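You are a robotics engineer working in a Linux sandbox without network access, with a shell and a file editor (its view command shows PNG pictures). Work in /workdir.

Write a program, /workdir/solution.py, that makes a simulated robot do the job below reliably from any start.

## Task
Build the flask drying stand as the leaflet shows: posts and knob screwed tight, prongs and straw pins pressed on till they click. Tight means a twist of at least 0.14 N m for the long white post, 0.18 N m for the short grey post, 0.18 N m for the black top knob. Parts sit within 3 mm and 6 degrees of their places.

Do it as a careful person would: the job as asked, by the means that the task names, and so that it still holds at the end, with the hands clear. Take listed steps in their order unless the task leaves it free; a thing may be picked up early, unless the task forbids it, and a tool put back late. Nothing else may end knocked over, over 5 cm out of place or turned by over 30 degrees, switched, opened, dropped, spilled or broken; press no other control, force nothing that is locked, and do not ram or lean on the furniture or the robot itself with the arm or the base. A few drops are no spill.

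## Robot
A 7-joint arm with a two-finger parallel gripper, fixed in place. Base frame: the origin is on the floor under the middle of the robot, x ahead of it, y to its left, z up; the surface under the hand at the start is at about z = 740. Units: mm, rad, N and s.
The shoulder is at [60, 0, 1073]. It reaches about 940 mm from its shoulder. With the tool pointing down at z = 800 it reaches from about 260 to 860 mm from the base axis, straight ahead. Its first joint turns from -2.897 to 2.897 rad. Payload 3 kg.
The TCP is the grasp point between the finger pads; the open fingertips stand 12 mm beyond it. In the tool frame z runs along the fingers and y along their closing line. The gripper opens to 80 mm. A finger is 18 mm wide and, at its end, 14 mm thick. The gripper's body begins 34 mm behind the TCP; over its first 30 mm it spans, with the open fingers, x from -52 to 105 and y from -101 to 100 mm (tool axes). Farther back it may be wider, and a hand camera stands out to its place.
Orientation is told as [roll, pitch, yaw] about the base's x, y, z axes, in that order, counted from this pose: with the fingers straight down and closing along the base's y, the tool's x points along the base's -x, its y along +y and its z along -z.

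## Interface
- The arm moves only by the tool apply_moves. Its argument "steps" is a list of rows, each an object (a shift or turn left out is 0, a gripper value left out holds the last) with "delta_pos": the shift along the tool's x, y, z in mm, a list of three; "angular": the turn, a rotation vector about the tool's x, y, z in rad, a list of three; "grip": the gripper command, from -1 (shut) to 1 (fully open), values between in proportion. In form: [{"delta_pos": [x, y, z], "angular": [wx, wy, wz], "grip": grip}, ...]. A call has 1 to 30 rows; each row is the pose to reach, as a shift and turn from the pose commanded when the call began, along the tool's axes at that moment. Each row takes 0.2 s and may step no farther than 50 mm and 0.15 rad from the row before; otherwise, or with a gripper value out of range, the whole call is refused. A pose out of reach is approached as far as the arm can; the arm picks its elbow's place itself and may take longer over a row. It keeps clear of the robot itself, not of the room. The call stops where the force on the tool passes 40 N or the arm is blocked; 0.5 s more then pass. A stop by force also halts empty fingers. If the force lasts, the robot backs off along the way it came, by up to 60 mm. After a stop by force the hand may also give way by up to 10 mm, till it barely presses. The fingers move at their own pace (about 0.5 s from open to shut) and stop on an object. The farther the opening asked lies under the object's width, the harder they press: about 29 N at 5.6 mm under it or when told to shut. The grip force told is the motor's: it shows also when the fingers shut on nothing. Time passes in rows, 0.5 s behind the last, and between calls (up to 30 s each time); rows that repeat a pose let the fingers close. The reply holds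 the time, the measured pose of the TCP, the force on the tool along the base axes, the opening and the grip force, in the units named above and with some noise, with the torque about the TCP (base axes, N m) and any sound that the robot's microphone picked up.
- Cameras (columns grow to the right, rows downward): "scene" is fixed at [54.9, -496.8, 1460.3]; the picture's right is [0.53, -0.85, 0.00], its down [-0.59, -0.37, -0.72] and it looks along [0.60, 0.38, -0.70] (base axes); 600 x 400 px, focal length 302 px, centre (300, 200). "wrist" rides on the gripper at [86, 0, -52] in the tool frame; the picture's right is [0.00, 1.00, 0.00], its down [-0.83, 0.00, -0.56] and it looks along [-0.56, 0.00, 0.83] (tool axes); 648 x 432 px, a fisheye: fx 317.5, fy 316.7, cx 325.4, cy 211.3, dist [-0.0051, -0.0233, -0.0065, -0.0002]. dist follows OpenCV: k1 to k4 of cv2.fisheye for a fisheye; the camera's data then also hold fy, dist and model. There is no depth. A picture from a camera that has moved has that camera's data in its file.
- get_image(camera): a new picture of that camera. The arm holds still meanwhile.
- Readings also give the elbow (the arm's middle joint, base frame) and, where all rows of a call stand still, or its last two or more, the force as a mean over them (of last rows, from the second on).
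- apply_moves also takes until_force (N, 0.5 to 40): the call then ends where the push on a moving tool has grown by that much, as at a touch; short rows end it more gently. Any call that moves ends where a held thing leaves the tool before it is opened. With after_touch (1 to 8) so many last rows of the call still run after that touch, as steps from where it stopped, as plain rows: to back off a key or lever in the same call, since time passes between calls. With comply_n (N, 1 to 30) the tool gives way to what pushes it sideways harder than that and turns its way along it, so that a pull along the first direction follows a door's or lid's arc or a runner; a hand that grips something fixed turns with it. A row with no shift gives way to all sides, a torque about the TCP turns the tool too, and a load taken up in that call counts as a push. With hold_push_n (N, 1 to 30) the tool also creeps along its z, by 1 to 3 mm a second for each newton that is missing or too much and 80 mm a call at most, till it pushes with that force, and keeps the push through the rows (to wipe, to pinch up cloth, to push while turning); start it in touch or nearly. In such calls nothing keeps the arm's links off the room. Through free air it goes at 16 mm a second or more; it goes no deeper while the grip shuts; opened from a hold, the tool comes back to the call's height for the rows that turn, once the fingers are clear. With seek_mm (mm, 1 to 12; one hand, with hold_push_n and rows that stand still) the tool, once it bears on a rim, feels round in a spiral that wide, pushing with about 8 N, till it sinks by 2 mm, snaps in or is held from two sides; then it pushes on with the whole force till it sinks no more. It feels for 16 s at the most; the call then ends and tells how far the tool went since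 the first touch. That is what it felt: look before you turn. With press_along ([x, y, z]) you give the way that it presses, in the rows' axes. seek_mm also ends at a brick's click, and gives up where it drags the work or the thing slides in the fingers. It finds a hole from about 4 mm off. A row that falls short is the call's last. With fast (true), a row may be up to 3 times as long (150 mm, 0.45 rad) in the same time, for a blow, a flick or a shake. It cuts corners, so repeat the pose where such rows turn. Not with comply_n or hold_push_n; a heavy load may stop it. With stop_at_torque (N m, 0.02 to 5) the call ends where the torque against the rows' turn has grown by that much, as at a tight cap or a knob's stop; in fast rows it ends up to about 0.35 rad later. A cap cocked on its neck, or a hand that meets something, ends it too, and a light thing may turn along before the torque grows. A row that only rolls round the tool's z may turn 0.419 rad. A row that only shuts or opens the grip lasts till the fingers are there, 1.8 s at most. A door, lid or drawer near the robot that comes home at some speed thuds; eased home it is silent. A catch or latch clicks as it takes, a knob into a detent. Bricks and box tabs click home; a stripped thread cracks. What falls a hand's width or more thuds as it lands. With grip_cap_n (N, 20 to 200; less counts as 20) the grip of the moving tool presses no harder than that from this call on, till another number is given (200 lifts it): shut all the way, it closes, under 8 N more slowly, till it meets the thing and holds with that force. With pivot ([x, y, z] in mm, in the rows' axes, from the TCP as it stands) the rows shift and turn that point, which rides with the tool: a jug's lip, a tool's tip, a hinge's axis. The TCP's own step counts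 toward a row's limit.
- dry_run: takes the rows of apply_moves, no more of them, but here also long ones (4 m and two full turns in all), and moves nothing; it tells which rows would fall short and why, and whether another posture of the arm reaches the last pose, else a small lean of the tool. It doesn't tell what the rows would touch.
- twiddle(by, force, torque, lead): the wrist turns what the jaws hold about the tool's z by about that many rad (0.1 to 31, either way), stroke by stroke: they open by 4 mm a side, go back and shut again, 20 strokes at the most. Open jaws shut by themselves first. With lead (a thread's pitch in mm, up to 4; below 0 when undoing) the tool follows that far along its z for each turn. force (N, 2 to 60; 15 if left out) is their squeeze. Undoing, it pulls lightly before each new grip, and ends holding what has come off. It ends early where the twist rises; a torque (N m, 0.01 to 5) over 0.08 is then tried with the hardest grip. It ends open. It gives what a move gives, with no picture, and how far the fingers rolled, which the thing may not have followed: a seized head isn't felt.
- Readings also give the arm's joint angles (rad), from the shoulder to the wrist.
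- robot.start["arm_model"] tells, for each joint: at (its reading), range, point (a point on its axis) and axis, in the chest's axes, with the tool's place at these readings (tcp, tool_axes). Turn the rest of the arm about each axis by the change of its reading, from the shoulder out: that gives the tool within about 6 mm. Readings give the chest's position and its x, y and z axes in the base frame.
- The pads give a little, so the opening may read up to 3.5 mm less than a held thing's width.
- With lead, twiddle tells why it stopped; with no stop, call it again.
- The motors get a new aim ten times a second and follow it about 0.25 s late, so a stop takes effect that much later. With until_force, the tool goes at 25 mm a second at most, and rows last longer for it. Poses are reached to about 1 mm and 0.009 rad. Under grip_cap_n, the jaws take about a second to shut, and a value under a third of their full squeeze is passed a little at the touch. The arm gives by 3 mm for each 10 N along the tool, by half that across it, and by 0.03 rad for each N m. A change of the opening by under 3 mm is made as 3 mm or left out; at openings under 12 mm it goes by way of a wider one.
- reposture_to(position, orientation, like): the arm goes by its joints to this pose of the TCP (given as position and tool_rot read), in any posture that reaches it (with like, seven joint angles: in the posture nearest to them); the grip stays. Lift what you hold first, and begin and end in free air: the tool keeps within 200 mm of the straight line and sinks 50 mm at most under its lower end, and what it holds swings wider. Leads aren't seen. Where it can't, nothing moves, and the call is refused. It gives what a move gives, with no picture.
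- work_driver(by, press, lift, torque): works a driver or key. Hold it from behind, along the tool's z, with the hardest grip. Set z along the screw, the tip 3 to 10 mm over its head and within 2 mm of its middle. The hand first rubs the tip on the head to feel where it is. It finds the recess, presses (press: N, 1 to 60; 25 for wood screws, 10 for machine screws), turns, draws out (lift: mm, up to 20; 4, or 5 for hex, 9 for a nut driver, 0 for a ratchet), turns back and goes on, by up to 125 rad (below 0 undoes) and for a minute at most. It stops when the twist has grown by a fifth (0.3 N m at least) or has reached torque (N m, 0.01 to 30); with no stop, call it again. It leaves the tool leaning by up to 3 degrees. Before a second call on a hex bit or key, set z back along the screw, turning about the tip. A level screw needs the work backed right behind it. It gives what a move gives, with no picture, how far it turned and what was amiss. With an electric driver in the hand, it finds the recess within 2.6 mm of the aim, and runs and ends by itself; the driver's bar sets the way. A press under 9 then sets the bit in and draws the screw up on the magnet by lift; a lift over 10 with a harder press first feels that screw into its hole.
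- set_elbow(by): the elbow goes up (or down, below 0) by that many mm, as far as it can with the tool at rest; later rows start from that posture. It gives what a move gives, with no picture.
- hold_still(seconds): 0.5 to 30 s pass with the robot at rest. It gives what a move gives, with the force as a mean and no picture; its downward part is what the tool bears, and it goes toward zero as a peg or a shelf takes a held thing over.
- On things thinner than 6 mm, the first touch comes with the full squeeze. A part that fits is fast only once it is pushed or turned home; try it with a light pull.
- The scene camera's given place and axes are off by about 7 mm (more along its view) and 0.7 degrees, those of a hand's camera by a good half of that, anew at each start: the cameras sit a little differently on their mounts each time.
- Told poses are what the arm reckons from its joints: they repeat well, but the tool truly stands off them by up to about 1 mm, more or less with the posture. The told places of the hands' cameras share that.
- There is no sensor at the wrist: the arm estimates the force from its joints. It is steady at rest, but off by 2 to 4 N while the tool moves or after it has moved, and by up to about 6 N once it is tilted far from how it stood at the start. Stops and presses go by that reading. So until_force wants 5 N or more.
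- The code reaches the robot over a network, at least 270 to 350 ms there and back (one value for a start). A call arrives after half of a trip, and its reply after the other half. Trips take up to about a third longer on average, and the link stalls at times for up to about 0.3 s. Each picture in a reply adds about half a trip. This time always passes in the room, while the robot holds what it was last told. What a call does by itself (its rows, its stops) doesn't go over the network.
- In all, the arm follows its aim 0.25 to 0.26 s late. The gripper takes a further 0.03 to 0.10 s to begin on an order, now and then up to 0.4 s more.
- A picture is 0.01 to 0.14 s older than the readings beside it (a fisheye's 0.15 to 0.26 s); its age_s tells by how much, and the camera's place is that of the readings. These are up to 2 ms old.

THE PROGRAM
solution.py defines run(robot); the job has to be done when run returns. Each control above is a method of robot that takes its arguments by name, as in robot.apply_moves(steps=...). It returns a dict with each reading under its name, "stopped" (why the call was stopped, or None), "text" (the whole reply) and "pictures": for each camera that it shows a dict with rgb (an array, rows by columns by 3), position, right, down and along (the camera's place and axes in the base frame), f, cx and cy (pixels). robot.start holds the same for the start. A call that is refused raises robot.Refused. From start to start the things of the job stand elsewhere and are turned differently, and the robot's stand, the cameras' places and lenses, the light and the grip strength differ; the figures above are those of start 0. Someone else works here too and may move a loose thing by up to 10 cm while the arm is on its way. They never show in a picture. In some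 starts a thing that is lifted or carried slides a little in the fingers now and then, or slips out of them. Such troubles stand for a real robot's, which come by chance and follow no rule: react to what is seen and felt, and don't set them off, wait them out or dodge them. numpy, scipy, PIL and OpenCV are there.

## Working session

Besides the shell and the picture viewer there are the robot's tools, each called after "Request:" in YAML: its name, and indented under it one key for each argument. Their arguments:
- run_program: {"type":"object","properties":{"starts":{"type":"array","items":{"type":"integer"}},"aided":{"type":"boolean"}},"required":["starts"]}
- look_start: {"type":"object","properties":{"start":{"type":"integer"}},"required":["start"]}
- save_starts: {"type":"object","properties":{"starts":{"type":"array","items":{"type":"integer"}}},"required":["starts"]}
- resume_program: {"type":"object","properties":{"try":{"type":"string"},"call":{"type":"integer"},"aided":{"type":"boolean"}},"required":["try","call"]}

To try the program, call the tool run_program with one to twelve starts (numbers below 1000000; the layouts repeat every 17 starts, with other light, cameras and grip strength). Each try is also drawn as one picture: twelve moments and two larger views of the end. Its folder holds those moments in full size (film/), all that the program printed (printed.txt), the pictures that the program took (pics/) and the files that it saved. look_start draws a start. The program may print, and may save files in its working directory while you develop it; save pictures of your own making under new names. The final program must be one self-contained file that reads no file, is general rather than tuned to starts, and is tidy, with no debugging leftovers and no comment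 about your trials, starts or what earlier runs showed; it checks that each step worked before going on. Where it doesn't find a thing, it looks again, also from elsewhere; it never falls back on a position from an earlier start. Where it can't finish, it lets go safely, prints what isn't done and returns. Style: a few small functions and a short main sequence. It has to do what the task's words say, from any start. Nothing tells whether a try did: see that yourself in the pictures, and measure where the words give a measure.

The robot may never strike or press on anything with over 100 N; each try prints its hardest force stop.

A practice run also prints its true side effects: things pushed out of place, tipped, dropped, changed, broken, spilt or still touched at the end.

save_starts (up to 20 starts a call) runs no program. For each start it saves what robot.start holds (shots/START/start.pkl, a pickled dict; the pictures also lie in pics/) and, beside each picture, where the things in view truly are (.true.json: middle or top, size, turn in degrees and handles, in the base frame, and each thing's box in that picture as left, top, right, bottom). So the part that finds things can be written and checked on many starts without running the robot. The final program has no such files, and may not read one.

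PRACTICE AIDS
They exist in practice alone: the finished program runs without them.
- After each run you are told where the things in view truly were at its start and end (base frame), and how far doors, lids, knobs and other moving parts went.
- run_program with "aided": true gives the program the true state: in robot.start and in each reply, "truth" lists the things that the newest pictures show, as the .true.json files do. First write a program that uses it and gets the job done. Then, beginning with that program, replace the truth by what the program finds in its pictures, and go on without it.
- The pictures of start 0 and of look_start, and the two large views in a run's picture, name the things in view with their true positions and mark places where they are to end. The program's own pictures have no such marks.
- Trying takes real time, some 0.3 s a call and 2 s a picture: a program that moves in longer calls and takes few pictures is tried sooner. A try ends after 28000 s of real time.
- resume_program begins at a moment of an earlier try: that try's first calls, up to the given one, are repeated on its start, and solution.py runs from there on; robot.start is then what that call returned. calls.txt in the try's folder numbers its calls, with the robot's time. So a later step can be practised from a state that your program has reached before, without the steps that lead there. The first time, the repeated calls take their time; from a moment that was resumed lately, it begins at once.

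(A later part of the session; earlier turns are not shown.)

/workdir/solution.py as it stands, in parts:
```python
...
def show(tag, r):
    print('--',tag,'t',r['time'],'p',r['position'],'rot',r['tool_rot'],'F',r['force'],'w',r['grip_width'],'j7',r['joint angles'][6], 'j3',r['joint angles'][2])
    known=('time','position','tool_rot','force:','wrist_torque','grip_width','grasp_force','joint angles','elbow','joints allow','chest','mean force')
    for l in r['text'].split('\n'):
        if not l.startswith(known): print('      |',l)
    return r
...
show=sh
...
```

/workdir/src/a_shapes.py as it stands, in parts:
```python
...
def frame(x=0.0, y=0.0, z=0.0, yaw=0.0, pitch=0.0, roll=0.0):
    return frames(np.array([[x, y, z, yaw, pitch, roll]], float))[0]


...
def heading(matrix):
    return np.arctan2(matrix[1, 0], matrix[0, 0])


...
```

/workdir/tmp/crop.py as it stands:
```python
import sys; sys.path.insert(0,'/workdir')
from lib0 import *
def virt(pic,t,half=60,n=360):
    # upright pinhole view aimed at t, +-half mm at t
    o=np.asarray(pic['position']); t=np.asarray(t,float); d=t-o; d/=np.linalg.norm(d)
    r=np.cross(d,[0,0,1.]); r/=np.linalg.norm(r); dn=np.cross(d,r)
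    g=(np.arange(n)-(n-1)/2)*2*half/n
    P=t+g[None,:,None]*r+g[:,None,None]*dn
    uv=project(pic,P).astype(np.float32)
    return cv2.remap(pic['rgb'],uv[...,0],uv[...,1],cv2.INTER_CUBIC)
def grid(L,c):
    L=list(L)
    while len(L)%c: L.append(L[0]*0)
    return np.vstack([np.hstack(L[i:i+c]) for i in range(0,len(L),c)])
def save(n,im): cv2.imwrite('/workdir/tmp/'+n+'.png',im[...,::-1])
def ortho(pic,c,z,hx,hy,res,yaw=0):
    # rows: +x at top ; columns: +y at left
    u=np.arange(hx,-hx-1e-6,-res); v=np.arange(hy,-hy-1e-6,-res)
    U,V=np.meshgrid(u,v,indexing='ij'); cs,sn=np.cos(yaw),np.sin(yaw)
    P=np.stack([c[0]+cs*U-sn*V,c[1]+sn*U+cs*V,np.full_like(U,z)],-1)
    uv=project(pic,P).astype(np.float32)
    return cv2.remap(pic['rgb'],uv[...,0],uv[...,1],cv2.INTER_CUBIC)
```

```bash
cd /workdir && cat src/d_arm.py src/e_bench.py
```

```text
# ---------------------------------------------------------------- the arm

class Arm:
    """The robot, moved by tool poses, with its latest readings and what it holds."""

    def __init__(self, robot):
        self.robot = robot
        self.opening = 80.0
        self.mount = np.zeros(6)
        self.held = None        # a Thing, with its frame in the tool's
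        self.clicked = False
        self.note(robot.start)

    def note(self, reply):
        self.reply = reply
        roll, pitch, yaw = reply["tool_rot"]
        self.tool = frame(*reply["position"], yaw, pitch, roll) @ FINGERS_DOWN
        near = azimuth(self.tool[:3, 3]) - reply["joint angles"][6]
        self.pose = np.r_[reply["position"], near + wrap(yaw - near), pitch]
        self.clicked |= "heard: snap" in reply["text"]

    def rows(self, rows, **limits):
        """Runs rows of (shift, turn) in the tool's axes; tells why they stopped, if they did."""
        grip = self.opening / 40 - 1
        steps = [{"delta_pos": list(map(float, row[:3])), "angular": list(map(float, row[3:])), "grip": grip} for row in rows]
        self.note(self.robot.apply_moves(steps=steps, **limits))
        if self.held and not self.grips(self.held.kind):
            kind, self.held = self.held.kind, None
            raise Trouble(f"the {kind.name} slipped out of the fingers")
        return self.reply["stopped"]

    def follow(self, poses, **limits):
        for first in range(0, len(poses), 22):
            moves = np.linalg.inv(self.tool) @ frames(poses[first:first + 22]) @ FINGERS_DOWN
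            stopped = self.rows(np.c_[moves[:, :3, 3], Rotation.from_matrix(moves[:, :3, :3]).as_rotvec()], **limits)
            if stopped:
                return stopped

    def move(self, *corners, stride=42):
        """Goes through free air from corner to corner."""
        ends = np.vstack([self.pose, *corners])
        legs = [np.vstack([between(a, b, stride), b]) for a, b in zip(ends, ends[1:]) if np.abs(b - a).max() > 0]
        poses = within_reach(np.vstack(legs))
        stopped = self.follow(poses)
        if stopped or np.abs((self.pose - poses[-1]) / [8, 8, 8, 0.08, 0.08]).max() > 1:
            raise Trouble(f"the arm did not get through: {stopped or 'out of its reach'}")

    def settle(self, pose):
        """Goes exactly to a pose close by."""
        for _ in range(3):
            self.move(pose, stride=12)
            if np.abs((self.pose - pose) / [0.4, 0.4, 0.6, 0.006, 0.006]).max() < 1:
                break

    def travel(self, pose, room):
        load = hand_skin(max(self.opening, self.reply["grip_width"]) // 4 * 4 + 4)
        if self.held:
            load = np.vstack([load, apply(self.held.frame, self.held.kind.skin)])
        self.move(*room.route(self.pose, pose, load))
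        self.move(pose, stride=28)

    def jaws(self, opening):
        self.opening = opening
        self.rows(np.zeros((1, 6)))

    def grips(self, kind):
        return abs(self.reply["grip_width"] - (kind.width - 1.1)) < 2

    def release(self):
        kind, self.held = self.held.kind, None
        self.jaws(opening_for(kind))

    def press(self, force):
        self.rows(np.zeros((4, 6)), hold_push_n=force, press_along=list(map(float, -self.tool[2, :3])))

    def roll(self, by, lead=0.0, **limits):
        """Turns about the tool's own axis, following a thread of this lead."""
        turns = np.linspace(0, by, int(abs(by) / 0.4) + 2)[1:]
        return self.rows(np.outer(turns, [0, 0, lead / (2 * np.pi), 0, 0, 1]), **limits)

    def twist(self):
        self.note(self.robot.hold_still(seconds=0.5))
        return self.reply["wrist_torque"][2]

    def look(self):
        picture = self.robot.get_image(camera="wrist")["pictures"]["wrist"]
        return View(picture, self.tool, self.reply["grip_width"], self.mount)


# ---------------------------------------------------------------- what is on the table

OVERVIEW = np.array([(500, 330, 1080, 0, 0.3), (520, 0, 1080, 0, 0.3), (500, -330, 1080, 0, 0.3),
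                     (660, -330, 1080, 0, 0), (680, 0, 1080, 0, 0), (660, 330, 1080, 0, 0)])
ELSEWHERE = [(0, 0, 0, 0, 0), (50, 130, -20, 0.6, 0), (50, -130, -20, -0.6, 0)]
OVER_BASE = np.array([(-70, 0, 230, 0, -0.2), (0, 0, 230, 1.4, 0.15), (0, 0, 230, -1.4, 0.15), (0, 0, 185, 0, 0.3)])


class Bench:
    """The base, the leaflet, the loose parts and the steps that are done."""

    def __init__(self):
        self.base = self.leaflet = self.table = None
        self.loose, self.done = [], []

    def fitted(self, steps):
        return [Thing(step.kind, self.base.frame @ step.seat) for step in steps]

    def fixed(self):
        return [self.base, self.leaflet] + self.fitted(self.done)

    def without(self, thing=None):
        return [other for other in self.fixed() + self.loose if other is not thing]

    def in_lane(self, points):
        """Which points lie where the tray slides in."""
        u, v, _ = apply(np.linalg.inv(self.base.frame), points).T
        return (u > -240) & (u < -85) & (np.abs(v) < 72)

    def free_places(self, thing):
        """Frames on the table where the thing could wait, the handiest first."""
        i, j = np.nonzero(self.table.inland[::8, ::8] > 140)
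        points = np.c_[self.table.xs[8 * i], self.table.ys[8 * j], np.full(len(i), TABLE)]
        others = np.vstack([apply(other.frame, other.kind.skin) for other in self.without(thing)])
        air = cKDTree(others[:, :2]).query(points[:, :2])[0] - np.linalg.norm(thing.kind.skin[:, :2], axis=1).max()
        u, v, _ = apply(np.linalg.inv(self.base.frame), points).T
        radius, way = np.linalg.norm((points - SHOULDER)[:, :2], axis=1), np.linalg.norm(points - thing.at, axis=1)
        cost = 0.3 * way + 2 * np.maximum(75 - air, 0) + 4 * np.maximum(radius - 730, 0) + 2 * np.maximum(380 - radius, 0)
        usable = (air > 25) & (way > 40) & (points[:, 0] > 330) & (np.abs(v) > np.where(u < -200, 150, 240))
        return [frame(*points[k]) for k in np.argsort(cost) if usable[k]]

    def confirm(self, view, target=None):
        """Checks that the loose parts near the camera are where they were, and sharpens the target's place."""
        for thing in self.loose:
            if np.linalg.norm(apply(view.inverse, thing.at)) > 420 and thing is not target:
                continue
            view.look_past(self.without(thing))
            if thing is target:
                locate(thing, [view], 7)
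                there = likeness(thing, [view]) > 0.6
            else:
                there = len(view.outline(thing)[0]) < 25 or locate(Thing(thing.kind, thing.frame), [view], 4) > 0.2
            if not there:
                raise Trouble(f"the {thing.kind.name} is not where it was")


def look_from(arm, poses):
    views = []
    for pose in poses:
        arm.move(pose)
        views.append(arm.look())
    return views


def find_base(arm, bench):
    """Finds the base and the leaflet, and how the camera sits; returns the views of the whole table."""
    arm.jaws(80)
    views = []
    for shift in ELSEWHERE:
        views += look_from(arm, OVERVIEW + shift)
        guesses = [Thing(BASE, frame(*spot, TABLE)) for spot in TableMap(views, 38).spots(140)[:3]]
        bench.base = guesses and best_guess(guesses, views, 60)
        if guesses and quality(bench.base, views) > 0.3:
            break
    else:
        raise Trouble("the base is nowhere to be seen")
    arm.mount = calibrate(bench.base, views + look_from(arm, OVER_BASE + [*bench.base.at, 0, 0]))
    for view in views:
        view.look_past([bench.base])
    bench.leaflet = best_guess([Thing(LEAFLET, bench.base.frame @ frame(145, v)) for v in (-60, 0, 60)], views, 50)
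    return views


def take_stock(arm, bench, views=()):
    """Finds every part that is not yet fitted, from more places as long as one is missing."""
    wanted = [step.kind for step in STEPS if step not in bench.done]
    for shift in ELSEWHERE:
        if not views or any(shift):
            arm.jaws(80)
            arm.move(np.r_[arm.pose[:2], max(arm.pose[2], 1060), arm.pose[3:]])
            views = [*views, *look_from(arm, OVERVIEW + shift)]
        for view in views:
            view.look_past(bench.fitted(bench.done))
        locate(bench.base, views, 20)
        for view in views:
            view.look_past(bench.fixed())
        bench.table = TableMap(views, 10)
        bench.loose = find_parts(bench.table, views, bench.fixed(), wanted)
        if len(bench.loose) == len(wanted):
            break
```

```bash
cd /workdir && cat src/f_steps.py; cat tmp/t10.py; cat tmp/dv.py
```

```text
# ---------------------------------------------------------------- moving parts about

def raised(pose, by):
    return pose + [0, 0, by, 0, 0]


def pick_up(arm, bench, move):
    thing, pick = move.thing, move.pick
    arm.jaws(opening_for(thing.kind))
    arm.travel(raised(pick, 120), Room(bench.without()))
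    for lift in (120, 45):
        arm.move(raised(pick, lift), stride=20)
        before = heading(thing.frame)
        bench.confirm(arm.look(), thing)
        pick = grips(thing, move.style, [pick[3] + wrap(heading(thing.frame) - before)])[0]
    arm.move(raised(pick, 12), stride=12)
    arm.settle(pick)
    hold = np.linalg.inv(arm.tool) @ thing.frame
    hold[1, 3] -= apply(hold, thing.kind.grip)[1]
    arm.jaws(0)
    if not arm.grips(thing.kind):
        raise Trouble(f"the fingers did not get the {thing.kind.name}")
    bench.loose.remove(thing)
    arm.held = Thing(thing.kind, hold)
    arm.move(raised(pick, 15), stride=8)


def see_held(arm, view):
    """Corrects where the held part sits in the fingers; tells whether it is still as it was taken."""
    view.look_past([])
    seen = Thing(arm.held.kind, arm.tool @ arm.held.frame)
    before = seen.at.copy()
    search(seen, [view], on_table(seen.kind, 3), cue=any_edge)
    refine(seen, [view], on_table(seen.kind, 1.5))
    arm.held.frame = np.linalg.inv(arm.tool) @ seen.frame
    return np.linalg.norm(seen.at - before) < 3 and quality(seen, [view], any_edge) > 0.5


def lower(arm, pose):
    """Goes down gently, till the pose or a touch."""
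    arm.follow(between(arm.pose, pose, 1.6), until_force=10)


def set_aside(arm, bench, place):
    """Stands the held part on the table."""
    arm.travel(raised(place, 25), Room(bench.without()))
    view = arm.look()
    see_held(arm, view)
    arm.move(raised(place, 8), stride=8)
    lower(arm, raised(place, -1))
    standing = arm.tool @ arm.held.frame
    bench.loose.append(Thing(arm.held.kind, frame(*standing[:2, 3], TABLE, heading(standing))))
    arm.release()
    arm.move(raised(arm.pose, 30), stride=12)


def make_way(arm, bench, things, plan, depth=0):
    """A move that plan finds for one of the things, after parking whatever hinders it; or None."""
    for _ in range(5 if depth < 3 else 0):
        move = next(filter(None, (plan(thing, Room(bench.without(thing))) for thing in things)), None)
        if move:
            return move
        move = next(filter(None, (plan(thing, Room(bench.fixed())) for thing in things)), None)
        hindering = [other for other in bench.loose if move and other is not move.thing and move.hindered_by(other)]
        if not hindering:
            return None
        park(arm, bench, hindering[0], depth + 1)
        things = [thing for thing in things if thing in bench.loose]


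def park(arm, bench, thing, depth=0):
    def plan(part, room):
        return plan_move(part, room, bench.free_places(part), Room(bench.without(part)), 0, UPWARD, STYLES)

    move = make_way(arm, bench, [thing], plan, depth)
    if not move:
        raise Trouble(f"the {thing.kind.name} cannot be reached")
    pick_up(arm, bench, move)
    set_aside(arm, bench, move.place)


def clear_the_way(arm, bench):
    """Parks the parts that stand in the tray's way, or that the growing stand would shut in."""
    for thing in list(bench.loose):
        if thing.kind is TRAY or thing not in bench.loose:
            continue
        turn = max(k for k, step in enumerate(STEPS) if step.kind is thing.kind)
        later = Room([bench.base, bench.leaflet] + bench.fitted(STEPS[:turn]))
        picks = (later.ranked(grips(thing, style, azimuth(thing.at) + YAWS), UPWARD, opening_for(thing.kind)) for style in STYLES)
        if bench.in_lane(apply(thing.frame, thing.kind.skin)).any() or not any(gap > 10 for found in picks for gap, _ in found):
            park(arm, bench, thing)


def fetch(arm, bench, step):
    """Picks up a part for the step in a grip that suits its seat; returns the tool's yaw at the seat."""
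    def plan(part, room):
        return plan_move(part, room, [goal], room, step.kind.period, step.way(bench.base), styles)

    goal = bench.base.frame @ step.seat
    styles = [style for style in STYLES if abs(style[0]) <= step.lean and not style[1]]
    for _ in range(4):
        parts = sorted((thing for thing in bench.loose if thing.kind is step.kind), key=lambda t: np.linalg.norm(t.at - goal[:3, 3]))
        if not parts:
            raise Trouble(f"no {step.kind.name} is to be seen")
        move = make_way(arm, bench, parts, plan)
        if move:
            pick_up(arm, bench, move)
            return move.place[3]
        park(arm, bench, next(thing for thing in bench.loose if thing.kind is step.kind))
    raise Trouble(f"no grip on the {step.kind.name} suits its seat")


def seated(arm, bench, step, yaw):
    """The tool's pose, near this yaw, with the held part on its seat."""
    goal = bench.base.frame @ step.seat
    if step.kind.period:
        yaw = min(yaws_for(arm.held.frame, goal, step.kind.period), key=lambda other: abs(other - yaw))
    return holding(arm.held.frame, goal[:3, 3], [yaw])[0]


def line_up(arm, bench, step, yaw):
    """Brings the held part just before its seat by sight; returns the tool's pose with the part seated."""
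    arm.travel(raised(seated(arm, bench, step, yaw) + step.entry(bench.base), 25), Room(bench.without()))
    for lift in (25, 0):
        arm.move(raised(seated(arm, bench, step, yaw) + step.entry(bench.base), lift), stride=10)
        view = arm.look()
        if not see_held(arm, view):
            raise Trouble(f"the {step.kind.name} slid in the fingers")
        view.look_past(bench.loose + bench.fitted(bench.done) + [Thing(step.kind, arm.tool @ arm.held.frame)])
        if locate(bench.base, [view], 7) < 0.3:
            raise Trouble("the base is not where it was")
    seat = seated(arm, bench, step, yaw)
    arm.settle(seat + step.entry(bench.base))
    return seat


# ---------------------------------------------------------------- fitting

def engage(arm, step, seat, coax=0):
    """Lowers the part over its stud; where it lands on the rim, tries again a little to each side."""
    around = [(radius * np.cos(turn), radius * np.sin(turn)) for radius in (2.2, 4) for turn in np.arange(6) * 2.1 + radius]
    for shift in [(0, 0)] + around:
        aim = seat + [*shift, 0, 0, 0]
        if any(shift):
            arm.move(np.r_[arm.pose[:2], seat[2] + step.guide + 3, seat[3:]], stride=4)
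            arm.settle(raised(aim, step.guide + 3))
        lower(arm, raised(aim, -1.5))
        if coax:
            arm.press(coax)
        if arm.pose[2] - seat[2] < step.guide - 3:
            return
    raise Trouble(f"the {step.kind.name} does not go on")


def slide_in(arm, step, seat):
    for _ in range(3):
        if not arm.follow(between(arm.pose, seat, 4), until_force=12):
            break
    if np.linalg.norm(arm.pose[:2] - seat[:2]) > 2:
        raise Trouble("the tray does not go into its slot")
    arm.settle(seat)


def put_on(arm, step, seat):
    engage(arm, step, seat)
    if arm.pose[2] - seat[2] > 1.5:
        arm.press(10)
    if arm.pose[2] - seat[2] > 2:
        raise Trouble(f"the {step.kind.name} sticks on its way down")


def push_on(arm, step, seat):
    engage(arm, step, seat, coax=16)
    if arm.pose[2] - seat[2] > 1:
        arm.press(22)
    if arm.pose[2] - seat[2] > 2:
        raise Trouble(f"the {step.kind.name} does not go home")


def click_on(arm, step, seat):
    arm.clicked = False
    engage(arm, step, seat)
    for force in (16, 22, 28, 32):
        if not arm.clicked:
            arm.press(force)
    if not arm.clicked:
        raise Trouble(f"the {step.kind.name} does not click")


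def screw_on(arm, step, seat):
    """Turns the part home stroke by stroke, till two strokes in a row end on a firm twist."""
    engage(arm, step, seat, coax=6)
    axis = (arm.tool @ arm.held.frame)[:2, 3]
    arm.release()
    firm = 0
    for _ in range(16):
        arm.roll(-3.2 - arm.reply["joint angles"][6])
        arm.settle(np.r_[axis, max(arm.pose[2], seat[2] - 1), arm.pose[3], 0])
        arm.jaws(0)
        if not arm.grips(step.kind):
            raise Trouble(f"the {step.kind.name} came off its thread")
        arm.roll(1.2 if firm else 4.7, lead=1.25)
        loaded = arm.twist()
        arm.jaws(opening_for(step.kind))
        firm = firm + 1 if loaded - arm.twist() > 0.22 else 0
        if firm == 2:
            return
    raise Trouble(f"the {step.kind.name} does not get tight")


@dataclass(eq=False)
class Step:
    kind: Kind
    seat: np.ndarray      # in the base's frame
    fit: object
    guide: float          # how far before its seat the part meets its stud or slot
    lean: float           # the most that the tool may lean while fitting it

    def entry(self, base):
        back = -base.frame[:3, 0] if self.fit is slide_in else np.array([0, 0, 1])
        return np.r_[(self.guide + 4) * back, 0, 0]

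    def way(self, base):
        return np.vstack([np.outer((0.1, 0.5), self.entry(base)), self.entry(base) + UPWARD])


PRONGS = [(45, -112), (45, 112), (-45, -112), (-45, 112)]
STEPS = [Step(TRAY, frame(-29, 0, 10), slide_in, 114, 0.3),
         Step(LONG_POST, frame(40, 0, 38), screw_on, 12, 0),
         Step(DISH, frame(40, 0, 116), put_on, 32, 0.45),
         Step(GREY_POST, frame(40, 0, 136), screw_on, 12, 0),
         Step(HANGER, frame(40, 0, 188, 0.03), put_on, 32, 0.45),
         Step(KNOB, frame(40, 0, 208), screw_on, 12, 0),
         Step(CUP, frame(-50, 0, 38), put_on, 12, 0.6),
         *[Step(PIN, frame(-58, v, 38), click_on, 13, 0.45) for v in (-56, 56)],
         *[Step(PRONG, frame(u, v, 38), click_on, 13.5, 0.6) for u, v in PRONGS],
         *[Step(TIP, frame(u, v, 166), push_on, 11, 0.6) for u, v in PRONGS]]


def carry_out(arm, bench, step):
    if step.kind is TRAY:
        clear_the_way(arm, bench)
    yaw = fetch(arm, bench, step)
    step.fit(arm, step, line_up(arm, bench, step, yaw))
    if arm.held:
        arm.release()
    bench.done.append(step)
    arm.move(raised(arm.pose, 45), stride=12)


def recover(arm, bench):
    """Frees the hand, standing a held part on the table, and lifts it clear."""
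    if not arm.held:
        arm.jaws(max(arm.opening, min(arm.reply["grip_width"] + 18, 80)))
    arm.move(raised(arm.pose, 45), stride=12)
    if arm.held:
        held, room = Thing(arm.held.kind, arm.tool @ arm.held.frame), Room(bench.without())
        places = (room.ranked(holding(arm.held.frame, goal[:3, 3], yaws_for(arm.held.frame, goal, 0)), UPWARD, opening_for(held.kind))
                  for goal in bench.free_places(held))
        set_aside(arm, bench, next(filter(None, places))[0][1])


def run(robot):
    arm, bench = Arm(robot), Bench()
    try:
        take_stock(arm, bench, find_base(arm, bench))
        for step in STEPS:
            for attempt in range(3):
                try:
                    carry_out(arm, bench, step)
                    break
                except Trouble as trouble:
                    print(f"Trying again: {trouble}.")
                    recover(arm, bench)
                    take_stock(arm, bench)
            if step not in bench.done:
                raise Trouble(f"the {step.kind.name} could not be fitted")
    except (Trouble, robot.Refused) as trouble:
        print(f"Stopped: {trouble}.")
    arm.move(np.r_[arm.pose[:2], 1060, arm.pose[3:]], OVERVIEW[1])
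    left = [step.kind.name for step in STEPS if step not in bench.done]
    print(f"Not done: {', '.join(left)}." if left else "The stand is built.")
import dv
from dv import *
import time
K={k.name:k for k in PARTS+(BASE,LEAFLET)}
class A: held=None; pose=OVERVIEW[1]
def load(arm,k): 
    l=hand_skin(opening_for(k))
    return np.vstack([l,apply(arm.held.frame,k.skin)]) if arm.held else l
def pick_up(arm,bench,m):
    r=Room(bench.without()).route(arm.pose,raised(m.pick,120),load(arm,m.thing.kind))
    arm.held=Thing(m.thing.kind,np.linalg.inv(tool_frame(m.pick))@m.thing.frame); bench.loose.remove(m.thing); arm.pose=raised(m.pick,15); arm.m=m
    print('   %-16s'%m.thing.kind.name,m.thing.at[:2].round(),m.style,'yaw %4.0f ->%4.0f'%(np.degrees(m.pick[3]),np.degrees(m.place[3])),'gap %.0f'%m.gap,end=' ')
def set_aside(arm,bench,place):
    r=Room(bench.without()).route(arm.pose,raised(place,25),load(arm,arm.held.kind))
    f=tool_frame(place)@arm.held.frame; bench.loose.append(Thing(arm.held.kind,f)); arm.held=None; arm.pose=raised(place,30); print('PARK',f[:2,3].round(),'h %.0f'%r[0][2],'t %.0f'%(time.time()-t0))
dv.pick_up=pick_up; dv.set_aside=set_aside
for s in eval(sys.argv[1]):
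    W=[Thing(K[n],f) for n,f in pickle.load(open(f'w{s}.pkl','rb'))]; b=Bench(); b.base,b.leaflet=W[:2]; b.loose=W[2:]
    b.table=TableMap.__new__(TableMap); b.table.inland=np.load(f'in{s}.npy'); arm=A(); t0=time.time(); print('START',s,b.base.at)
    try:
        clear_the_way(arm,b)
        for st in STEPS:
            yaw=fetch(arm,b,st); p=raised(seated(arm,b,st,yaw)+st.entry(b.base),25)
            r=Room(b.without()).route(arm.pose,p,load(arm,st.kind)); print('h %.0f'%r[0][2],'t %.0f'%(time.time()-t0)); arm.held=None; arm.pose=raised(arm.m.place,45); b.done.append(st)
    except Trouble as e: print('TROUBLE',e)
import sys,pickle,json,glob,importlib,os
sys.path.insert(0,'/workdir/tmp')
src=''.join(open(f).read() for f in sorted(glob.glob('/workdir/src/[a-y]_*.py')))
exec(compile(src,'all','exec'))
from crop import save, grid as tile
from st import truth
np.set_printoptions(precision=2,suppress=True,linewidth=200)
def tool_of(p):
    A=np.c_[p['right'],p['down'],p['along']]; C=np.array([[0,1,0],[-0.8290,0,-0.5592],[-0.5592,0,0.8290]]).T
    T=np.eye(4); T[:3,:3]=Rotation.from_matrix(A@C.T).as_matrix(); T[:3,3]=np.array(p['position'])-T[:3,:3]@[86,0,-52]; return T
def mkview(p,mount=np.zeros(6),w=80):
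    v=View(p,tool_of(p),w,mount); v.rgb=p['rgb']; return v
def loadpic(f):
    j=json.load(open(f.replace('.png','.json'))); j['rgb']=cv2.imread(f)[...,::-1].copy(); return j
def zoom(v,things,n=420,half=None,edges=False):
    P=np.vstack(things[0].pieces()[:len(things[0].kind.body)]); uv=v.project(P); c=(uv.min(0)+uv.max(0))/2; half=half or (uv.max(0)-uv.min(0)).max()/2*1.25+4
    s=n/2/half; M=np.array([[-s,0,n/2+s*c[0]],[0,-s,n/2+s*c[1]]])
    im=cv2.warpAffine(v.rgb,M,(n,n),flags=cv2.INTER_CUBIC)
    for t in things:
        p,nn,m=v.outline(t,half/25)
        for q in v.project(p): cv2.circle(im,tuple(np.round((M@[*q,1])*16).astype(int)),18,(255,0,0),-1,cv2.LINE_AA,4)
    return im
def overlay(v,things):
    im=v.rgb.copy(); im[v.free==0]//=2
    for t in things:
        for q in v.project(v.outline(t)[0]): 
            x,y=np.round(q).astype(int)
            if 0<=x<648 and 0<=y<432: im[y,x]=(255,0,0)
    return im[::-1,::-1].copy()
from scipy.spatial import cKDTree
def measure(v,t,reach=2.5):
    p,n,px,w=edges_near(v,t,reach); k=w>0.5; return px[k],n[k]
def icp(v,t,obs):
    px,n0=obs
    if not len(px): return np.zeros(0)
    p,n,m=v.outline(t,1); uv=v.project(p); d,i=cKDTree(np.c_[uv,3*n]).query(np.c_[px,3*n0]); return np.clip(((uv[i]-px)*n[i]).sum(1),-4,4)
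def survey_of(s):
    m=np.load(f'/workdir/tmp/m{s}.npy'); P=pickle.load(open(f'/workdir/runs/011_start{s}/P.pkl','rb'))
    return [mkview(p,m[:6]) for p in P],Thing(BASE,frame(m[6],m[7],740,m[8]))

NAMES={'green prong tip':TIP,'brush cup':CUP,'green lid dish':DISH,'flask prong':PRONG,'straw pin':PIN,'long white post':LONG_POST,'short grey post':GREY_POST,'white drip tray':TRAY,'black top knob':KNOB,'seal hanger':HANGER}
DBG=[]
K={k.name:k for k in PARTS+(BASE,LEAFLET)}
def world(s): return [Thing(K[n],f) for n,f in pickle.load(open(f'/workdir/tmp/w{s}.pkl','rb'))]
def topview(W,title='',extra=None,sc=0.55):
    im=np.full((int(760*sc),int(1200*sc),3),255,np.uint8); c=W[0].at
    px=lambda P:np.c_[(c[1]+600-P[:,1])*sc,(c[0]+280-P[:,0])*sc].astype(np.int32)
    col={'light':(150,150,150),'dark':(0,0,0),'green':(40,130,60),'lime':(100,230,0),'orange':(255,130,0)}
    for t in W:
        for p in t.pieces(): cv2.fillConvexPoly(im,cv2.convexHull(px(p)),(80,80,255) if t.kind is PRONG else (220,220,160) if t.kind is LEAFLET else col[t.kind.colour])
    if extra is not None:
        for q in px(extra): cv2.circle(im,tuple(q),0,(255,0,0))
    cv2.circle(im,tuple(px(SHOULDER[None])[0]),int(795*sc),(255,0,0)); cv2.putText(im,title,(5,20),0,0.6,(0,0,0)); return im
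```

```bash
cd /workdir && cat src/b_vision.py
```

```text
# ---------------------------------------------------------------- seeing

OPPONENTS = np.array([[1, 0, 0], [-1, -1, 1], [0, 1, 0]], np.float32)    # red - green, blue - green, green


class View:
    """One picture of the wrist camera, with the pixels that are free to look through."""

    def __init__(self, picture, tool, opening, mount):
        self.light = cv2.GaussianBlur(picture["rgb"].astype(np.float32), (0, 0), 0.7) + 12
        self.colour = np.log(self.light) @ OPPONENTS
        self.centre = np.array([picture["cx"], picture["cy"]])
        self.focal = np.array([picture["f"], picture["fy"]])
        self.dist = np.r_[np.asarray(picture["dist"])[::-1], 1]
        self.told = np.eye(4)
        self.told[:3, :3] = Rotation.from_matrix(np.c_[picture["right"], picture["down"], picture["along"]]).as_matrix()
        self.told[:3, 3] = picture["position"]
        self.tool = tool
        self.set_mount(mount)
        rows, columns = np.indices(self.light.shape[:2])
        self.free = (np.hypot(columns - self.centre[0], rows - self.centre[1]) < self.focal[0]).astype(np.uint8)
        self.free[[0, 1, -2, -1]] = 0
        self.hide(apply(tool, piece) for piece in fingers(opening + 2) + fingers(opening) + [PALM])
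        self.past_fingers = self.free

    def set_mount(self, mount):
        self.inverse = np.linalg.inv(self.told @ frame(*mount))

    def project(self, points):
        local = apply(self.inverse, points)
        radius = np.hypot(local[..., 0], local[..., 1]) + 1e-9
        angle = np.minimum(np.arctan2(radius, local[..., 2]), 1.3)
        scale = angle * np.polyval(self.dist, angle ** 2) / radius
        return self.centre + self.focal * local[..., :2] * scale[..., None]

    def read(self, image, pixels):
        flat = pixels.reshape(-1, pixels.shape[-2], 2).astype(np.float32)
        return cv2.remap(image, flat, None, cv2.INTER_LINEAR).reshape(pixels.shape[:-1] + image.shape[2:])

    def flatten(self, points):
        local = apply(self.inverse, points)
        return local[:, :2] / np.maximum(local[:, 2:], 1.0)

    def rim(self, piece, spacing):
        """Points all round the silhouette of a convex piece, so many pixels apart, and the way along it."""
        corners = piece[cv2.convexHull(self.flatten(piece).astype(np.float32), returnPoints=False).ravel()]
        corners = np.vstack([corners, corners[:1]])
        run = np.r_[0, np.cumsum(np.linalg.norm(np.diff(self.project(corners), axis=0), axis=1) + 1e-9)]
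        stops = np.linspace(0, run[-1], max(8, int(run[-1] / spacing)) * 2 + 1)[1::2]
        side = np.searchsorted(run, stops) - 1
        along = corners[side + 1] - corners[side]
        return corners[side] + along * ((stops - run[side]) / np.diff(run)[side])[:, None], along

    def covers(self, piece, points):
        hull = cv2.convexHull(self.flatten(piece).astype(np.float32))[:, 0]
        edge = np.roll(hull, -1, 0) - hull
        offset = self.flatten(points)[:, None] - hull
        inward = (edge[:, 0] * offset[..., 1] - edge[:, 1] * offset[..., 0]) / (np.hypot(*edge.T) + 1e-12)
        return inward.min(1) > -0.003

    def hide(self, pieces):
        for piece in pieces:
            polygon = np.round(self.project(self.rim(piece, 3)[0])).astype(np.int32)
            cv2.fillPoly(self.free, [polygon], 0)

    def look_past(self, things):
        """Leaves these things, and no others, out of the free pixels."""
        self.free = self.past_fingers.copy()
        self.hide(piece for thing in things for piece in thing.pieces())

    def outline(self, thing, spacing=3, marks=True):
        """The visible edge points of a thing, their outward normals in the picture, and which belong to marks."""
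        pieces = thing.pieces()
        if not self.read(self.free, self.project(pieces[0])[None]).any():
            return np.zeros((0, 3)), np.zeros((0, 2)), np.zeros(0, bool)
        marks = [apply(thing.frame, mark) for mark in thing.kind.marks if marks]
        found = []
        for piece in pieces[:len(thing.kind.body)] + marks:
            points, along = self.rim(piece, spacing)
            is_mark = any(piece is mark for mark in marks)
            others = [] if is_mark else [other for other in pieces if other is not piece]
            keep = ~np.any([self.covers(other, points) for other in others] + [np.zeros(len(points))], 0)
            found.append(np.c_[points, along, np.full(len(points), is_mark)][keep])
        points, along, is_mark = np.hsplit(np.vstack(found), [3, 6])
        pixels = self.project(points)
        normals = (self.project(points + 1e-3 * along) - pixels)[:, ::-1] * [1, -1]
        normals /= np.linalg.norm(normals, axis=1)[:, None] + 1e-12
        keep = self.read(self.free, np.stack([pixels + 2 * normals, pixels - 2 * normals])).all(0)
        return points[keep], normals[keep], is_mark[keep, 0] > 0

    def step(self, pixels, normals, gap):
        """The change of colour from just outside an edge to just inside it."""
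        return self.read(self.colour, pixels - gap * normals) - self.read(self.colour, pixels + gap * normals)


def any_edge(step, is_mark):
    """How plainly a change of colour shows an edge; marks must be darker inside."""
    return np.where(is_mark, -step[..., 2], np.linalg.norm(step * [4, 4, 1], axis=-1))


def table_edge(step, is_mark):
    """The same against the table, which is bluer than everything on it."""
    return np.where(is_mark, -step[..., 2], 2.5 * (step[..., 0] - step[..., 1]))


def scores(thing, views, motions, cue, slack):
    """For each motion of the thing, the share of its outline that lies within slack (mm) of an edge."""
    found = []
    for view in views:
        gap = max(1.5, slack * view.focal[0] / np.linalg.norm(apply(view.inverse, thing.at)))
        points, normals, is_mark = view.outline(thing, max(3, gap), marks=slack < 1.5)
        if len(points):
            found.append(np.tanh(cue(view.step(view.project(apply(motions, points)), normals, gap), is_mark) / 0.3))
    return np.hstack(found + [np.zeros((len(motions), 4))]).mean(1)


def quality(thing, views, cue=table_edge):
    return scores(thing, views, np.eye(4)[None], cue, 0)[0]


def search(thing, views, spans, pivot=None, cue=table_edge):
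    """Moves the thing to its best match within spans (x, y, z, yaw, pitch, roll) about the pivot frame."""
    spans = np.array(spans, float)
    while spans[:3].max() > 2:
        about = frame(*thing.at) if pivot is None else pivot
        motions = about @ frames(grid(*[np.linspace(-s, s, 9) if s else [0] for s in spans])) @ np.linalg.inv(about)
        thing.frame = motions[np.argmax(scores(thing, views, motions, cue, spans[:3].max() / 6))] @ thing.frame
        spans /= 3


def edges_near(view, thing, reach):
    """For each outline point, the best edge within so many pixels: (points, normals, pixels, weights)."""
    points, normals, is_mark = view.outline(thing, 2)
    if not len(points):
        return points, normals, normals, np.zeros(0)
    offsets = np.arange(-reach - 0.75, reach + 0.8, 0.25)
    pixels = view.project(points)
    across = view.read(view.light, pixels + offsets[:, None, None] * normals)
    power = any_edge((across[:-6] - across[6:]) / (across.mean(0) + 1) @ OPPONENTS, is_mark)
    offsets = offsets[3:-3]
    best = np.argmax(power * np.exp(-0.3 * (offsets[:, None] / reach) ** 2), 0)
    weights = np.clip(power[best, np.arange(len(best))] / 0.3, 0, 1) * (np.abs(offsets[best]) < reach)
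    return points, normals, pixels + offsets[best, None] * normals, weights


def misses(view, edges, motion):
    points, normals, pixels, weights = edges
    return ((view.project(apply(motion, points)) - pixels) * normals).sum(1) * weights


def solve(residuals, scale):
    """Robust least squares, with a weak pull toward zero; scale is each unknown's likely size."""
    scale = np.array(scale, float)
    return scale * least_squares(lambda q: np.r_[residuals(q * scale), 0.3 * q], 0 * scale, loss="soft_l1", f_scale=0.4).x


def refine(thing, views, spans, pivot=None):
    """Fits the outline to the nearest edges to a fraction of a pixel."""
    for reach in (3, 2):
        about = frame(*thing.at) if pivot is None else pivot
        edges = [edges_near(view, thing, reach) for view in views]

        def motion(shift):
            return about @ frame(*shift) @ np.linalg.inv(about)

        best = solve(lambda shift: np.hstack([misses(v, e, motion(shift)) for v, e in zip(views, edges)]), spans)
        thing.frame = motion(best) @ thing.frame


def on_table(kind, span):
    """Spans for a thing that can only slide and turn on the table."""
    size = np.abs(np.vstack(kind.body)[:, :2]).max()
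    return span, span, 0, min(0.4, span / size) if kind.period else 0, 0, 0


def locate(thing, views, span):
    search(thing, views, on_table(thing.kind, span))
    refine(thing, views, on_table(thing.kind, 3))
    return quality(thing, views)


def calibrate(base, views):
    """Finds how the camera truly sits on its mount from views of the base, and corrects the base."""
    alone = [Thing(BASE, base.frame) for _ in views]
    for view, thing in zip(views, alone):
        search(thing, [view], (12, 12, 12, 0, 0, 0))
        refine(thing, [view], (3, 3, 3, 0.02, 0.02, 0.02))
    for _ in range(2):
        edges = [edges_near(view, thing, 2) for view, thing in zip(views, alone)]

        def residuals(unknown):
            for view in views:
                view.set_mount(unknown[:6])
            moved = base.frame @ frame(*unknown[6:])
            return np.hstack([misses(v, e, moved @ np.linalg.inv(t.frame)) for v, e, t in zip(views, edges, alone)])

        best = solve(residuals, (4, 4, 4, 0.01, 0.01, 0.01, 4, 4, 0, 0.02))
        residuals(best)
        base.frame = base.frame @ frame(*best[6:])
        alone = [Thing(BASE, base.frame) for _ in views]
    return best[:6]


class TableMap:
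    """How much less blue than the table the views show each place of a plane just above it."""

    xs, ys = np.arange(240, 1040, 3.0), np.arange(-740, 740, 3.0)

    def __init__(self, views, height):
        points = grid(self.xs, self.ys, [TABLE + height]).reshape(len(self.xs), -1, 3)
        self.layers = [(view, view.project(points)) for view in views]
        warmth = self.warmth()
        areas = ndimage.label(ndimage.binary_opening((warmth < 0.15) & (warmth != 0), iterations=4))[0]
        bare = np.argwhere(areas == 1 + np.bincount(areas.ravel())[1:].argmax())[:, ::-1].astype(np.int32)
        self.inland = 3 * ndimage.distance_transform_edt(cv2.fillConvexPoly(0 * warmth, cv2.convexHull(bare), 1))

    def warmth(self):
        total = seen = 0
        for view, pixels in self.layers:
            free = view.read(view.free, pixels) > 0
            warmth = view.read(view.colour[..., 0] - view.colour[..., 1], pixels)
            total = total + free * (warmth - np.percentile(warmth[free], 30))
            seen = seen + free
        return (total / np.maximum(seen, 1)).astype(np.float32)

    def spots(self, radius):
        """Places where a patch of about this radius stands out from its surroundings, the plainest first."""
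        warmth = self.warmth()
        inner, smooth = (cv2.GaussianBlur(warmth, (0, 0), radius * k / 3) for k in (0.45, 0.2))
        ring = lathe(((1.3 * radius + 9) / 3, 0))[::3, :2].round()
        lift = inner - np.percentile([ndimage.shift(smooth, way, order=0, mode="nearest") for way in ring], 70, 0)
        i, j = np.nonzero((lift == ndimage.maximum_filter(lift, int(radius / 2) | 1)) & (lift > 0.025) & (self.inland > 20))
        return [(self.xs[i[k]], self.ys[j[k]]) for k in np.argsort(-lift[i, j])]


def colour_of(thing, views):
    steps = [view.step(view.project(p[~m]), n[~m], 2.5) for view in views for p, n, m in [view.outline(thing)] if (~m).any()]
    step = np.median(np.vstack(steps), 0) if steps else np.zeros(3)
    return min(COLOURS, key=lambda name: np.linalg.norm((step - COLOURS[name]) * [1, 1, 0.15]))


def likeness(thing, views):
    """How well the views show this very thing here, from 0 to 1."""
    if colour_of(thing, views) != thing.kind.colour or quality(thing, views) < 0.25:
        return 0.0
    return quality(thing, views, any_edge)


def best_guess(guesses, views, span):
    for guess in guesses:
        search(guess, views, on_table(guess.kind, span))
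    best = max(guesses, key=lambda guess: quality(guess, views) + quality(guess, views, any_edge))
    refine(best, views, on_table(best.kind, 3))
    return best


def find_parts(table, views, known, wanted):
    """Looks all over the table for the wanted kinds, each as often as it is listed."""
    found = []
    for kind in filter(wanted.count, PARTS):
        for view in views:
            view.look_past(known + found)
        yaws = np.arange(0, kind.period or 0.1, 0.55)
        guesses = [best_guess([Thing(kind, frame(*spot, TABLE, yaw)) for yaw in yaws], views, max(0.8 * kind.radius, 16))
                   for spot in table.spots(kind.radius)[:6 if kind.radius > 40 else 14]]
        taken = []
        for match, guess in sorted(((likeness(guess, views), guess) for guess in guesses), key=lambda pair: -pair[0]):
            if match > 0.7 and all(np.linalg.norm(guess.at - other.at) > 20 for other in found + taken):
                taken.append(guess)
        found += taken[:wanted.count(kind)]
    return found
```

```bash
cd /workdir && cat > src/z_dev.py <<'EOF'


# DEV ONLY
import time as _time, traceback as _tb
_log = open("log.txt", "w"); _state = {"n": 0, "pics": 0}
np.set_printoptions(precision=2, suppress=True, linewidth=200)
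def LOG(*a):
    print(f"[{_state['n']:4d} p{_state['pics']:3d} t{_state.get('t', 0):6.1f}]", *a, file=_log); _log.flush()
class _Spy:
    def __init__(self, robot): self._r = robot; self.start = robot.start; self.Refused = robot.Refused
    def __getattr__(self, name):
        f = getattr(self._r, name)
        def call(**k):
            r = f(**k); _state['n'] += 1; _state['t'] = r.get('time', _state.get('t', 0))
            if name == 'get_image': _state['pics'] += 1; LOG('    pic')
            else:
                heard = r['text'][r['text'].find('heard'):].split('\n')[0] if 'heard' in r['text'] else ''
                LOG('    ', name[:5], len(k.get('steps', [])), {a: b for a, b in k.items() if a not in ('steps', 'press_along')} or '', np.array(r['position']), np.array(r['tool_rot']), 'F', np.array(r['force']).round(0), 'Tz', r['wrist_torque'][2], 'w', r['grip_width'], 'j', np.array(r['joint angles'])[[2, 4, 5, 6]], r['stopped'] or '', heard)
            return r
        return call
def _wrap(name, show):
    f = globals()[name]
    def g(*a, **k):
        LOG('>', name, show(*a, **k))
        try: r = f(*a, **k)
        except Trouble as e: LOG('!', name, e); raise
        if name in ('see_held', 'line_up', 'fetch'): LOG('<', name, r, a[0].held.frame[:3, 3] if a[0].held else '')
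        if name == 'take_stock':
            LOG('< base', a[1].base.at, heading(a[1].base.frame), 'leaflet', a[1].leaflet.at, 'mount', a[0].mount)
            for t in a[1].loose: LOG('<  ', t.kind.name, t.at, round(heading(t.frame), 2))
        if name == 'line_up': LOG('< base', a[1].base.at, round(heading(a[1].base.frame), 4))
        return r
    globals()[name] = g
_wrap('carry_out', lambda arm, b, s: (STEPS.index(s), s.kind.name))
_wrap('pick_up', lambda arm, b, m: (m.thing.kind.name, m.thing.at, m.style, m.pick, m.place, round(m.gap)))
for _n in ('set_aside', 'see_held', 'line_up', 'engage', 'recover', 'take_stock', 'fetch'):
    _wrap(_n, lambda *a, **k: '')
_run = run
def run(robot):
    try: _run(_Spy(robot))
    except Exception: LOG(_tb.format_exc()); raise
    LOG('cpu', _time.process_time())
EOF
cat > build.sh <<'EOF'
#!/bin/bash
cd /workdir; if [ "$1" = final ]; then cat src/[a-y]_*.py > solution.py; else cat src/[a-z]_*.py > solution.py; fi; python -m py_compile solution.py && wc -l solution.py
EOF
chmod +x build.sh; ./build.sh; ls runs | tail -5
```

```text
1132 solution.py
013_start0
013_start17
013_start34
013_start51
014_start34
```

Request:
run_program:
  starts: [1,2,4,5]

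```text
start 1: the program ran to its end; ended at 218 s after 86 calls; force stops 0; side effects: none; picture: runs/015_start1/film.png
truly, at the start (base frame, mm): white drip tray middle [453.0, 302.0, 750.0], turned 62.0 degrees; green prong tip middle [585.0, 50.0, 752.0], turned -109.0 degrees; green prong tip middle [615.0, 481.0, 752.0], turned -41.0 degrees; green prong tip middle [706.0, -247.0, 752.0], turned -160.0 degrees; green prong tip middle [806.0, -247.0, 752.0], turned -13.0 degrees; brush cup middle [607.0, 541.0, 776.0], turned 95.0 degrees; green lid dish middle [556.0, -157.0, 750.0], turned 163.0 degrees; seal hanger middle [739.0, -351.0, 750.0], turned 68.0 degrees; flask prong middle [894.0, 384.0, 809.0], turned 13.0 degrees; flask prong middle [481.0, 501.0, 809.0], turned -121.0 degrees; flask prong middle [586.0, -286.0, 809.0], turned -57.0 degrees; flask prong middle [710.0, -116.0, 809.0], turned 102.0 degrees; straw pin middle [801.0, 307.0, 790.0], turned -115.0 degrees; straw pin middle [676.0, 319.0, 790.0], turned -78.0 degrees; long white post middle [828.0, -354.0, 795.0], turned 80.0 degrees; short grey post middle [597.0, -15.0, 782.0], turned -132.0 degrees
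truly, at the end (base frame, mm): white drip tray middle [453.0, 302.0, 750.0], turned 62.0 degrees; green prong tip middle [585.0, 50.0, 752.0], turned -109.0 degrees; green prong tip middle [615.0, 481.0, 752.0], turned -41.0 degrees; green prong tip middle [706.0, -247.0, 752.0], turned -160.0 degrees; brush cup middle [607.0, 541.0, 776.0], turned 95.0 degrees; green lid dish middle [556.0, -157.0, 750.0], turned 163.0 degrees; seal hanger middle [739.0, -351.0, 750.0], turned 68.0 degrees; flask prong middle [894.0, 384.0, 809.0], turned 13.0 degrees; flask prong middle [481.0, 501.0, 809.0], turned -121.0 degrees; flask prong middle [586.0, -286.0, 809.0], turned -57.0 degrees; flask prong middle [710.0, -116.0, 809.0], turned 102.0 degrees; straw pin middle [801.0, 307.0, 790.0], turned -115.0 degrees; straw pin middle [676.0, 319.0, 790.0], turned -78.0 degrees; long white post middle [828.0, -354.0, 795.0], turned 80.0 degrees; short grey post middle [597.0, -15.0, 782.0], turned -132.0 degrees; black top knob middle [760.0, -195.0, 751.0], turned 59.0 degrees
Trying again: the short grey post is not where it was.
Trying again: the short grey post is not where it was.
Trying again: the short grey post is not where it was.
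Stopped: the drip tray could not be fitted.
Not done: drip tray, long white post, lid dish, short grey post, seal hanger, top knob, brush cup, straw pin, straw pin, flask prong, flask prong, flask prong, flask prong, prong tip, prong tip, prong tip, prong tip.

start 2: the program ran to its end; ended at 336 s after 163 calls; force stops 0; side effects: none; picture: runs/015_start2/film.png
truly, at the start (base frame, mm): white drip tray middle [512.0, 319.0, 750.0], turned -81.0 degrees; green prong tip middle [499.0, 217.0, 752.0], turned -31.0 degrees; green prong tip middle [476.0, 514.0, 752.0], turned -85.0 degrees; green prong tip middle [738.0, -110.0, 752.0], turned 140.0 degrees; green prong tip middle [851.0, -205.0, 752.0], turned 14.0 degrees; brush cup middle [686.0, 497.0, 776.0], turned -89.0 degrees; green lid dish middle [510.0, -225.0, 750.0], turned -92.0 degrees; seal hanger middle [634.0, -302.0, 750.0], turned 114.0 degrees; flask prong middle [860.0, -26.0, 809.0], turned -15.0 degrees; flask prong middle [804.0, 308.0, 809.0], turned 61.0 degrees; flask prong middle [528.0, 147.0, 809.0], turned -61.0 degrees; flask prong middle [897.0, -277.0, 809.0], turned 29.0 degrees; straw pin middle [658.0, 273.0, 790.0], turned -103.0 degrees; straw pin middle [713.0, 308.0, 790.0], turned -63.0 degrees; long white post middle [600.0, -150.0, 795.0], turned 146.0 degrees; short grey post middle [829.0, -391.0, 782.0], turned -36.0 degrees
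truly, at the end (base frame, mm): white drip tray middle [516.0, 359.0, 750.0], turned -72.0 degrees; green prong tip middle [499.0, 217.0, 752.0], turned -31.0 degrees; green prong tip middle [476.0, 514.0, 752.0], turned -85.0 degrees; green prong tip middle [738.0, -110.0, 752.0], turned 140.0 degrees; green prong tip middle [851.0, -205.0, 752.0], turned 14.0 degrees; brush cup middle [686.0, 497.0, 776.0], turned -89.0 degrees; green lid dish middle [510.0, -225.0, 750.0], turned -92.0 degrees; seal hanger middle [634.0, -302.0, 750.0], turned 114.0 degrees; flask prong middle [860.0, -26.0, 809.0], turned -15.0 degrees; flask prong middle [804.0, 308.0, 809.0], turned 61.0 degrees; flask prong middle [361.0, 245.0, 809.0], turned -38.0 degrees; flask prong middle [897.0, -277.0, 809.0], turned 29.0 degrees; straw pin middle [658.0, 273.0, 790.0], turned -103.0 degrees; straw pin middle [713.0, 308.0, 790.0], turned -63.0 degrees; long white post middle [600.0, -150.0, 795.0], turned 146.0 degrees; short grey post middle [829.0, -391.0, 782.0], turned -36.0 degrees
Trying again: the base is not where it was.
Trying again: the base is not where it was.
Trying again: the base is not where it was.
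Stopped: the drip tray could not be fitted.
Not done: drip tray, long white post, lid dish, short grey post, seal hanger, top knob, brush cup, straw pin, straw pin, flask prong, flask prong, flask prong, flask prong, prong tip, prong tip, prong tip, prong tip.

start 4: the program ran to its end; ended at 266 s after 110 calls; force stops 0; side effects: none; picture: runs/015_start4/film.png
truly, at the start (base frame, mm): white drip tray middle [512.0, 102.0, 750.0], turned 118.0 degrees; green prong tip middle [718.0, 263.0, 752.0], turned -140.0 degrees; green prong tip middle [652.0, 280.0, 752.0], turned -82.0 degrees; green prong tip middle [762.0, -231.0, 752.0], turned -114.0 degrees; green prong tip middle [506.0, -143.0, 752.0], turned 90.0 degrees; brush cup middle [703.0, 373.0, 776.0], turned 17.0 degrees; green lid dish middle [359.0, -363.0, 750.0], turned 134.0 degrees; seal hanger middle [580.0, -377.0, 750.0], turned 30.0 degrees; flask prong middle [564.0, -39.0, 809.0], turned -3.0 degrees; flask prong middle [797.0, 275.0, 809.0], turned -78.0 degrees; flask prong middle [643.0, -233.0, 809.0], turned 159.0 degrees; flask prong middle [599.0, -147.0, 809.0], turned 89.0 degrees; straw pin middle [667.0, 232.0, 790.0], turned -85.0 degrees; straw pin middle [727.0, 208.0, 790.0], turned -101.0 degrees; long white post middle [561.0, -284.0, 795.0], turned -126.0 degrees; short grey post middle [356.0, -164.0, 782.0], turned -34.0 degrees
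truly, at the end (base frame, mm): white drip tray middle [512.0, 102.0, 750.0], turned 118.0 degrees; green prong tip middle [718.0, 263.0, 752.0], turned -140.0 degrees; green prong tip middle [652.0, 280.0, 752.0], turned -82.0 degrees; green prong tip middle [762.0, -231.0, 752.0], turned -114.0 degrees; green prong tip middle [506.0, -143.0, 752.0], turned 90.0 degrees; brush cup middle [703.0, 373.0, 776.0], turned 17.0 degrees; green lid dish middle [359.0, -363.0, 750.0], turned 134.0 degrees; seal hanger middle [580.0, -377.0, 750.0], turned 30.0 degrees; flask prong middle [456.0, -236.0, 809.0], turned -19.0 degrees; flask prong middle [797.0, 275.0, 809.0], turned -78.0 degrees; flask prong middle [643.0, -233.0, 809.0], turned 159.0 degrees; flask prong middle [599.0, -147.0, 809.0], turned 89.0 degrees; straw pin middle [667.0, 232.0, 790.0], turned -85.0 degrees; straw pin middle [727.0, 208.0, 790.0], turned -101.0 degrees; long white post middle [561.0, -284.0, 795.0], turned -126.0 degrees; short grey post middle [356.0, -164.0, 782.0], turned -34.0 degrees
Trying again: the short grey post is not where it was.
Trying again: the short grey post is not where it was.
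Trying again: the short grey post is not where it was.
Stopped: the drip tray could not be fitted.
Not done: drip tray, long white post, lid dish, short grey post, seal hanger, top knob, brush cup, straw pin, straw pin, flask prong, flask prong, flask prong, flask prong, prong tip, prong tip, prong tip, prong tip.

start 5: the program ran to its end; ended at 390 s after 172 calls; force stops 0; side effects: none; picture: runs/015_start5/film.png
truly, at the start (base frame, mm): white drip tray middle [432.0, 73.0, 750.0], turned 102.0 degrees; green prong tip middle [660.0, 100.0, 752.0], turned 4.0 degrees; green prong tip middle [578.0, -39.0, 752.0], turned -6.0 degrees; green prong tip middle [623.0, -614.0, 752.0], turned 10.0 degrees; green prong tip middle [419.0, -359.0, 752.0], turned 168.0 degrees; brush cup middle [520.0, 272.0, 776.0], turned 27.0 degrees; green lid dish middle [524.0, -283.0, 750.0], turned -83.0 degrees; seal hanger middle [836.0, -423.0, 750.0], turned 95.0 degrees; flask prong middle [563.0, 24.0, 809.0], turned 164.0 degrees; flask prong middle [581.0, 93.0, 809.0], turned 97.0 degrees; flask prong middle [847.0, -178.0, 809.0], turned 57.0 degrees; flask prong middle [599.0, -451.0, 809.0], turned -45.0 degrees; straw pin middle [779.0, 71.0, 790.0], turned -56.0 degrees; straw pin middle [686.0, 202.0, 790.0], turned -58.0 degrees; long white post middle [764.0, -520.0, 795.0], turned -114.0 degrees; short grey post middle [592.0, -147.0, 782.0], turned 164.0 degrees
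truly, at the end (base frame, mm): white drip tray middle [432.0, 73.0, 750.0], turned 102.0 degrees; green prong tip middle [660.0, 100.0, 752.0], turned 4.0 degrees; green prong tip middle [527.0, 171.0, 752.0], turned 130.0 degrees; green prong tip middle [623.0, -614.0, 752.0], turned 10.0 degrees; green prong tip middle [419.0, -359.0, 752.0], turned 168.0 degrees; brush cup middle [520.0, 272.0, 776.0], turned 27.0 degrees; green lid dish middle [524.0, -283.0, 750.0], turned -83.0 degrees; seal hanger middle [836.0, -423.0, 750.0], turned 95.0 degrees; flask prong middle [563.0, 24.0, 809.0], turned 164.0 degrees; flask prong middle [581.0, 93.0, 809.0], turned 97.0 degrees; flask prong middle [672.0, -380.0, 809.0], turned -91.0 degrees; flask prong middle [599.0, -451.0, 809.0], turned -45.0 degrees; straw pin middle [779.0, 71.0, 790.0], turned -56.0 degrees; straw pin middle [686.0, 202.0, 790.0], turned -58.0 degrees; long white post middle [764.0, -520.0, 795.0], turned -114.0 degrees; short grey post middle [335.0, -282.0, 782.0], turned 134.0 degrees
Trying again: the lid dish is not where it was.
Trying again: the lid dish is not where it was.
Trying again: the top knob is not where it was.
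Stopped: the drip tray could not be fitted.
Not done: drip tray, long white post, lid dish, short grey post, seal hanger, top knob, brush cup, straw pin, straw pin, flask prong, flask prong, flask prong, flask prong, prong tip, prong tip, prong tip, prong tip.
```

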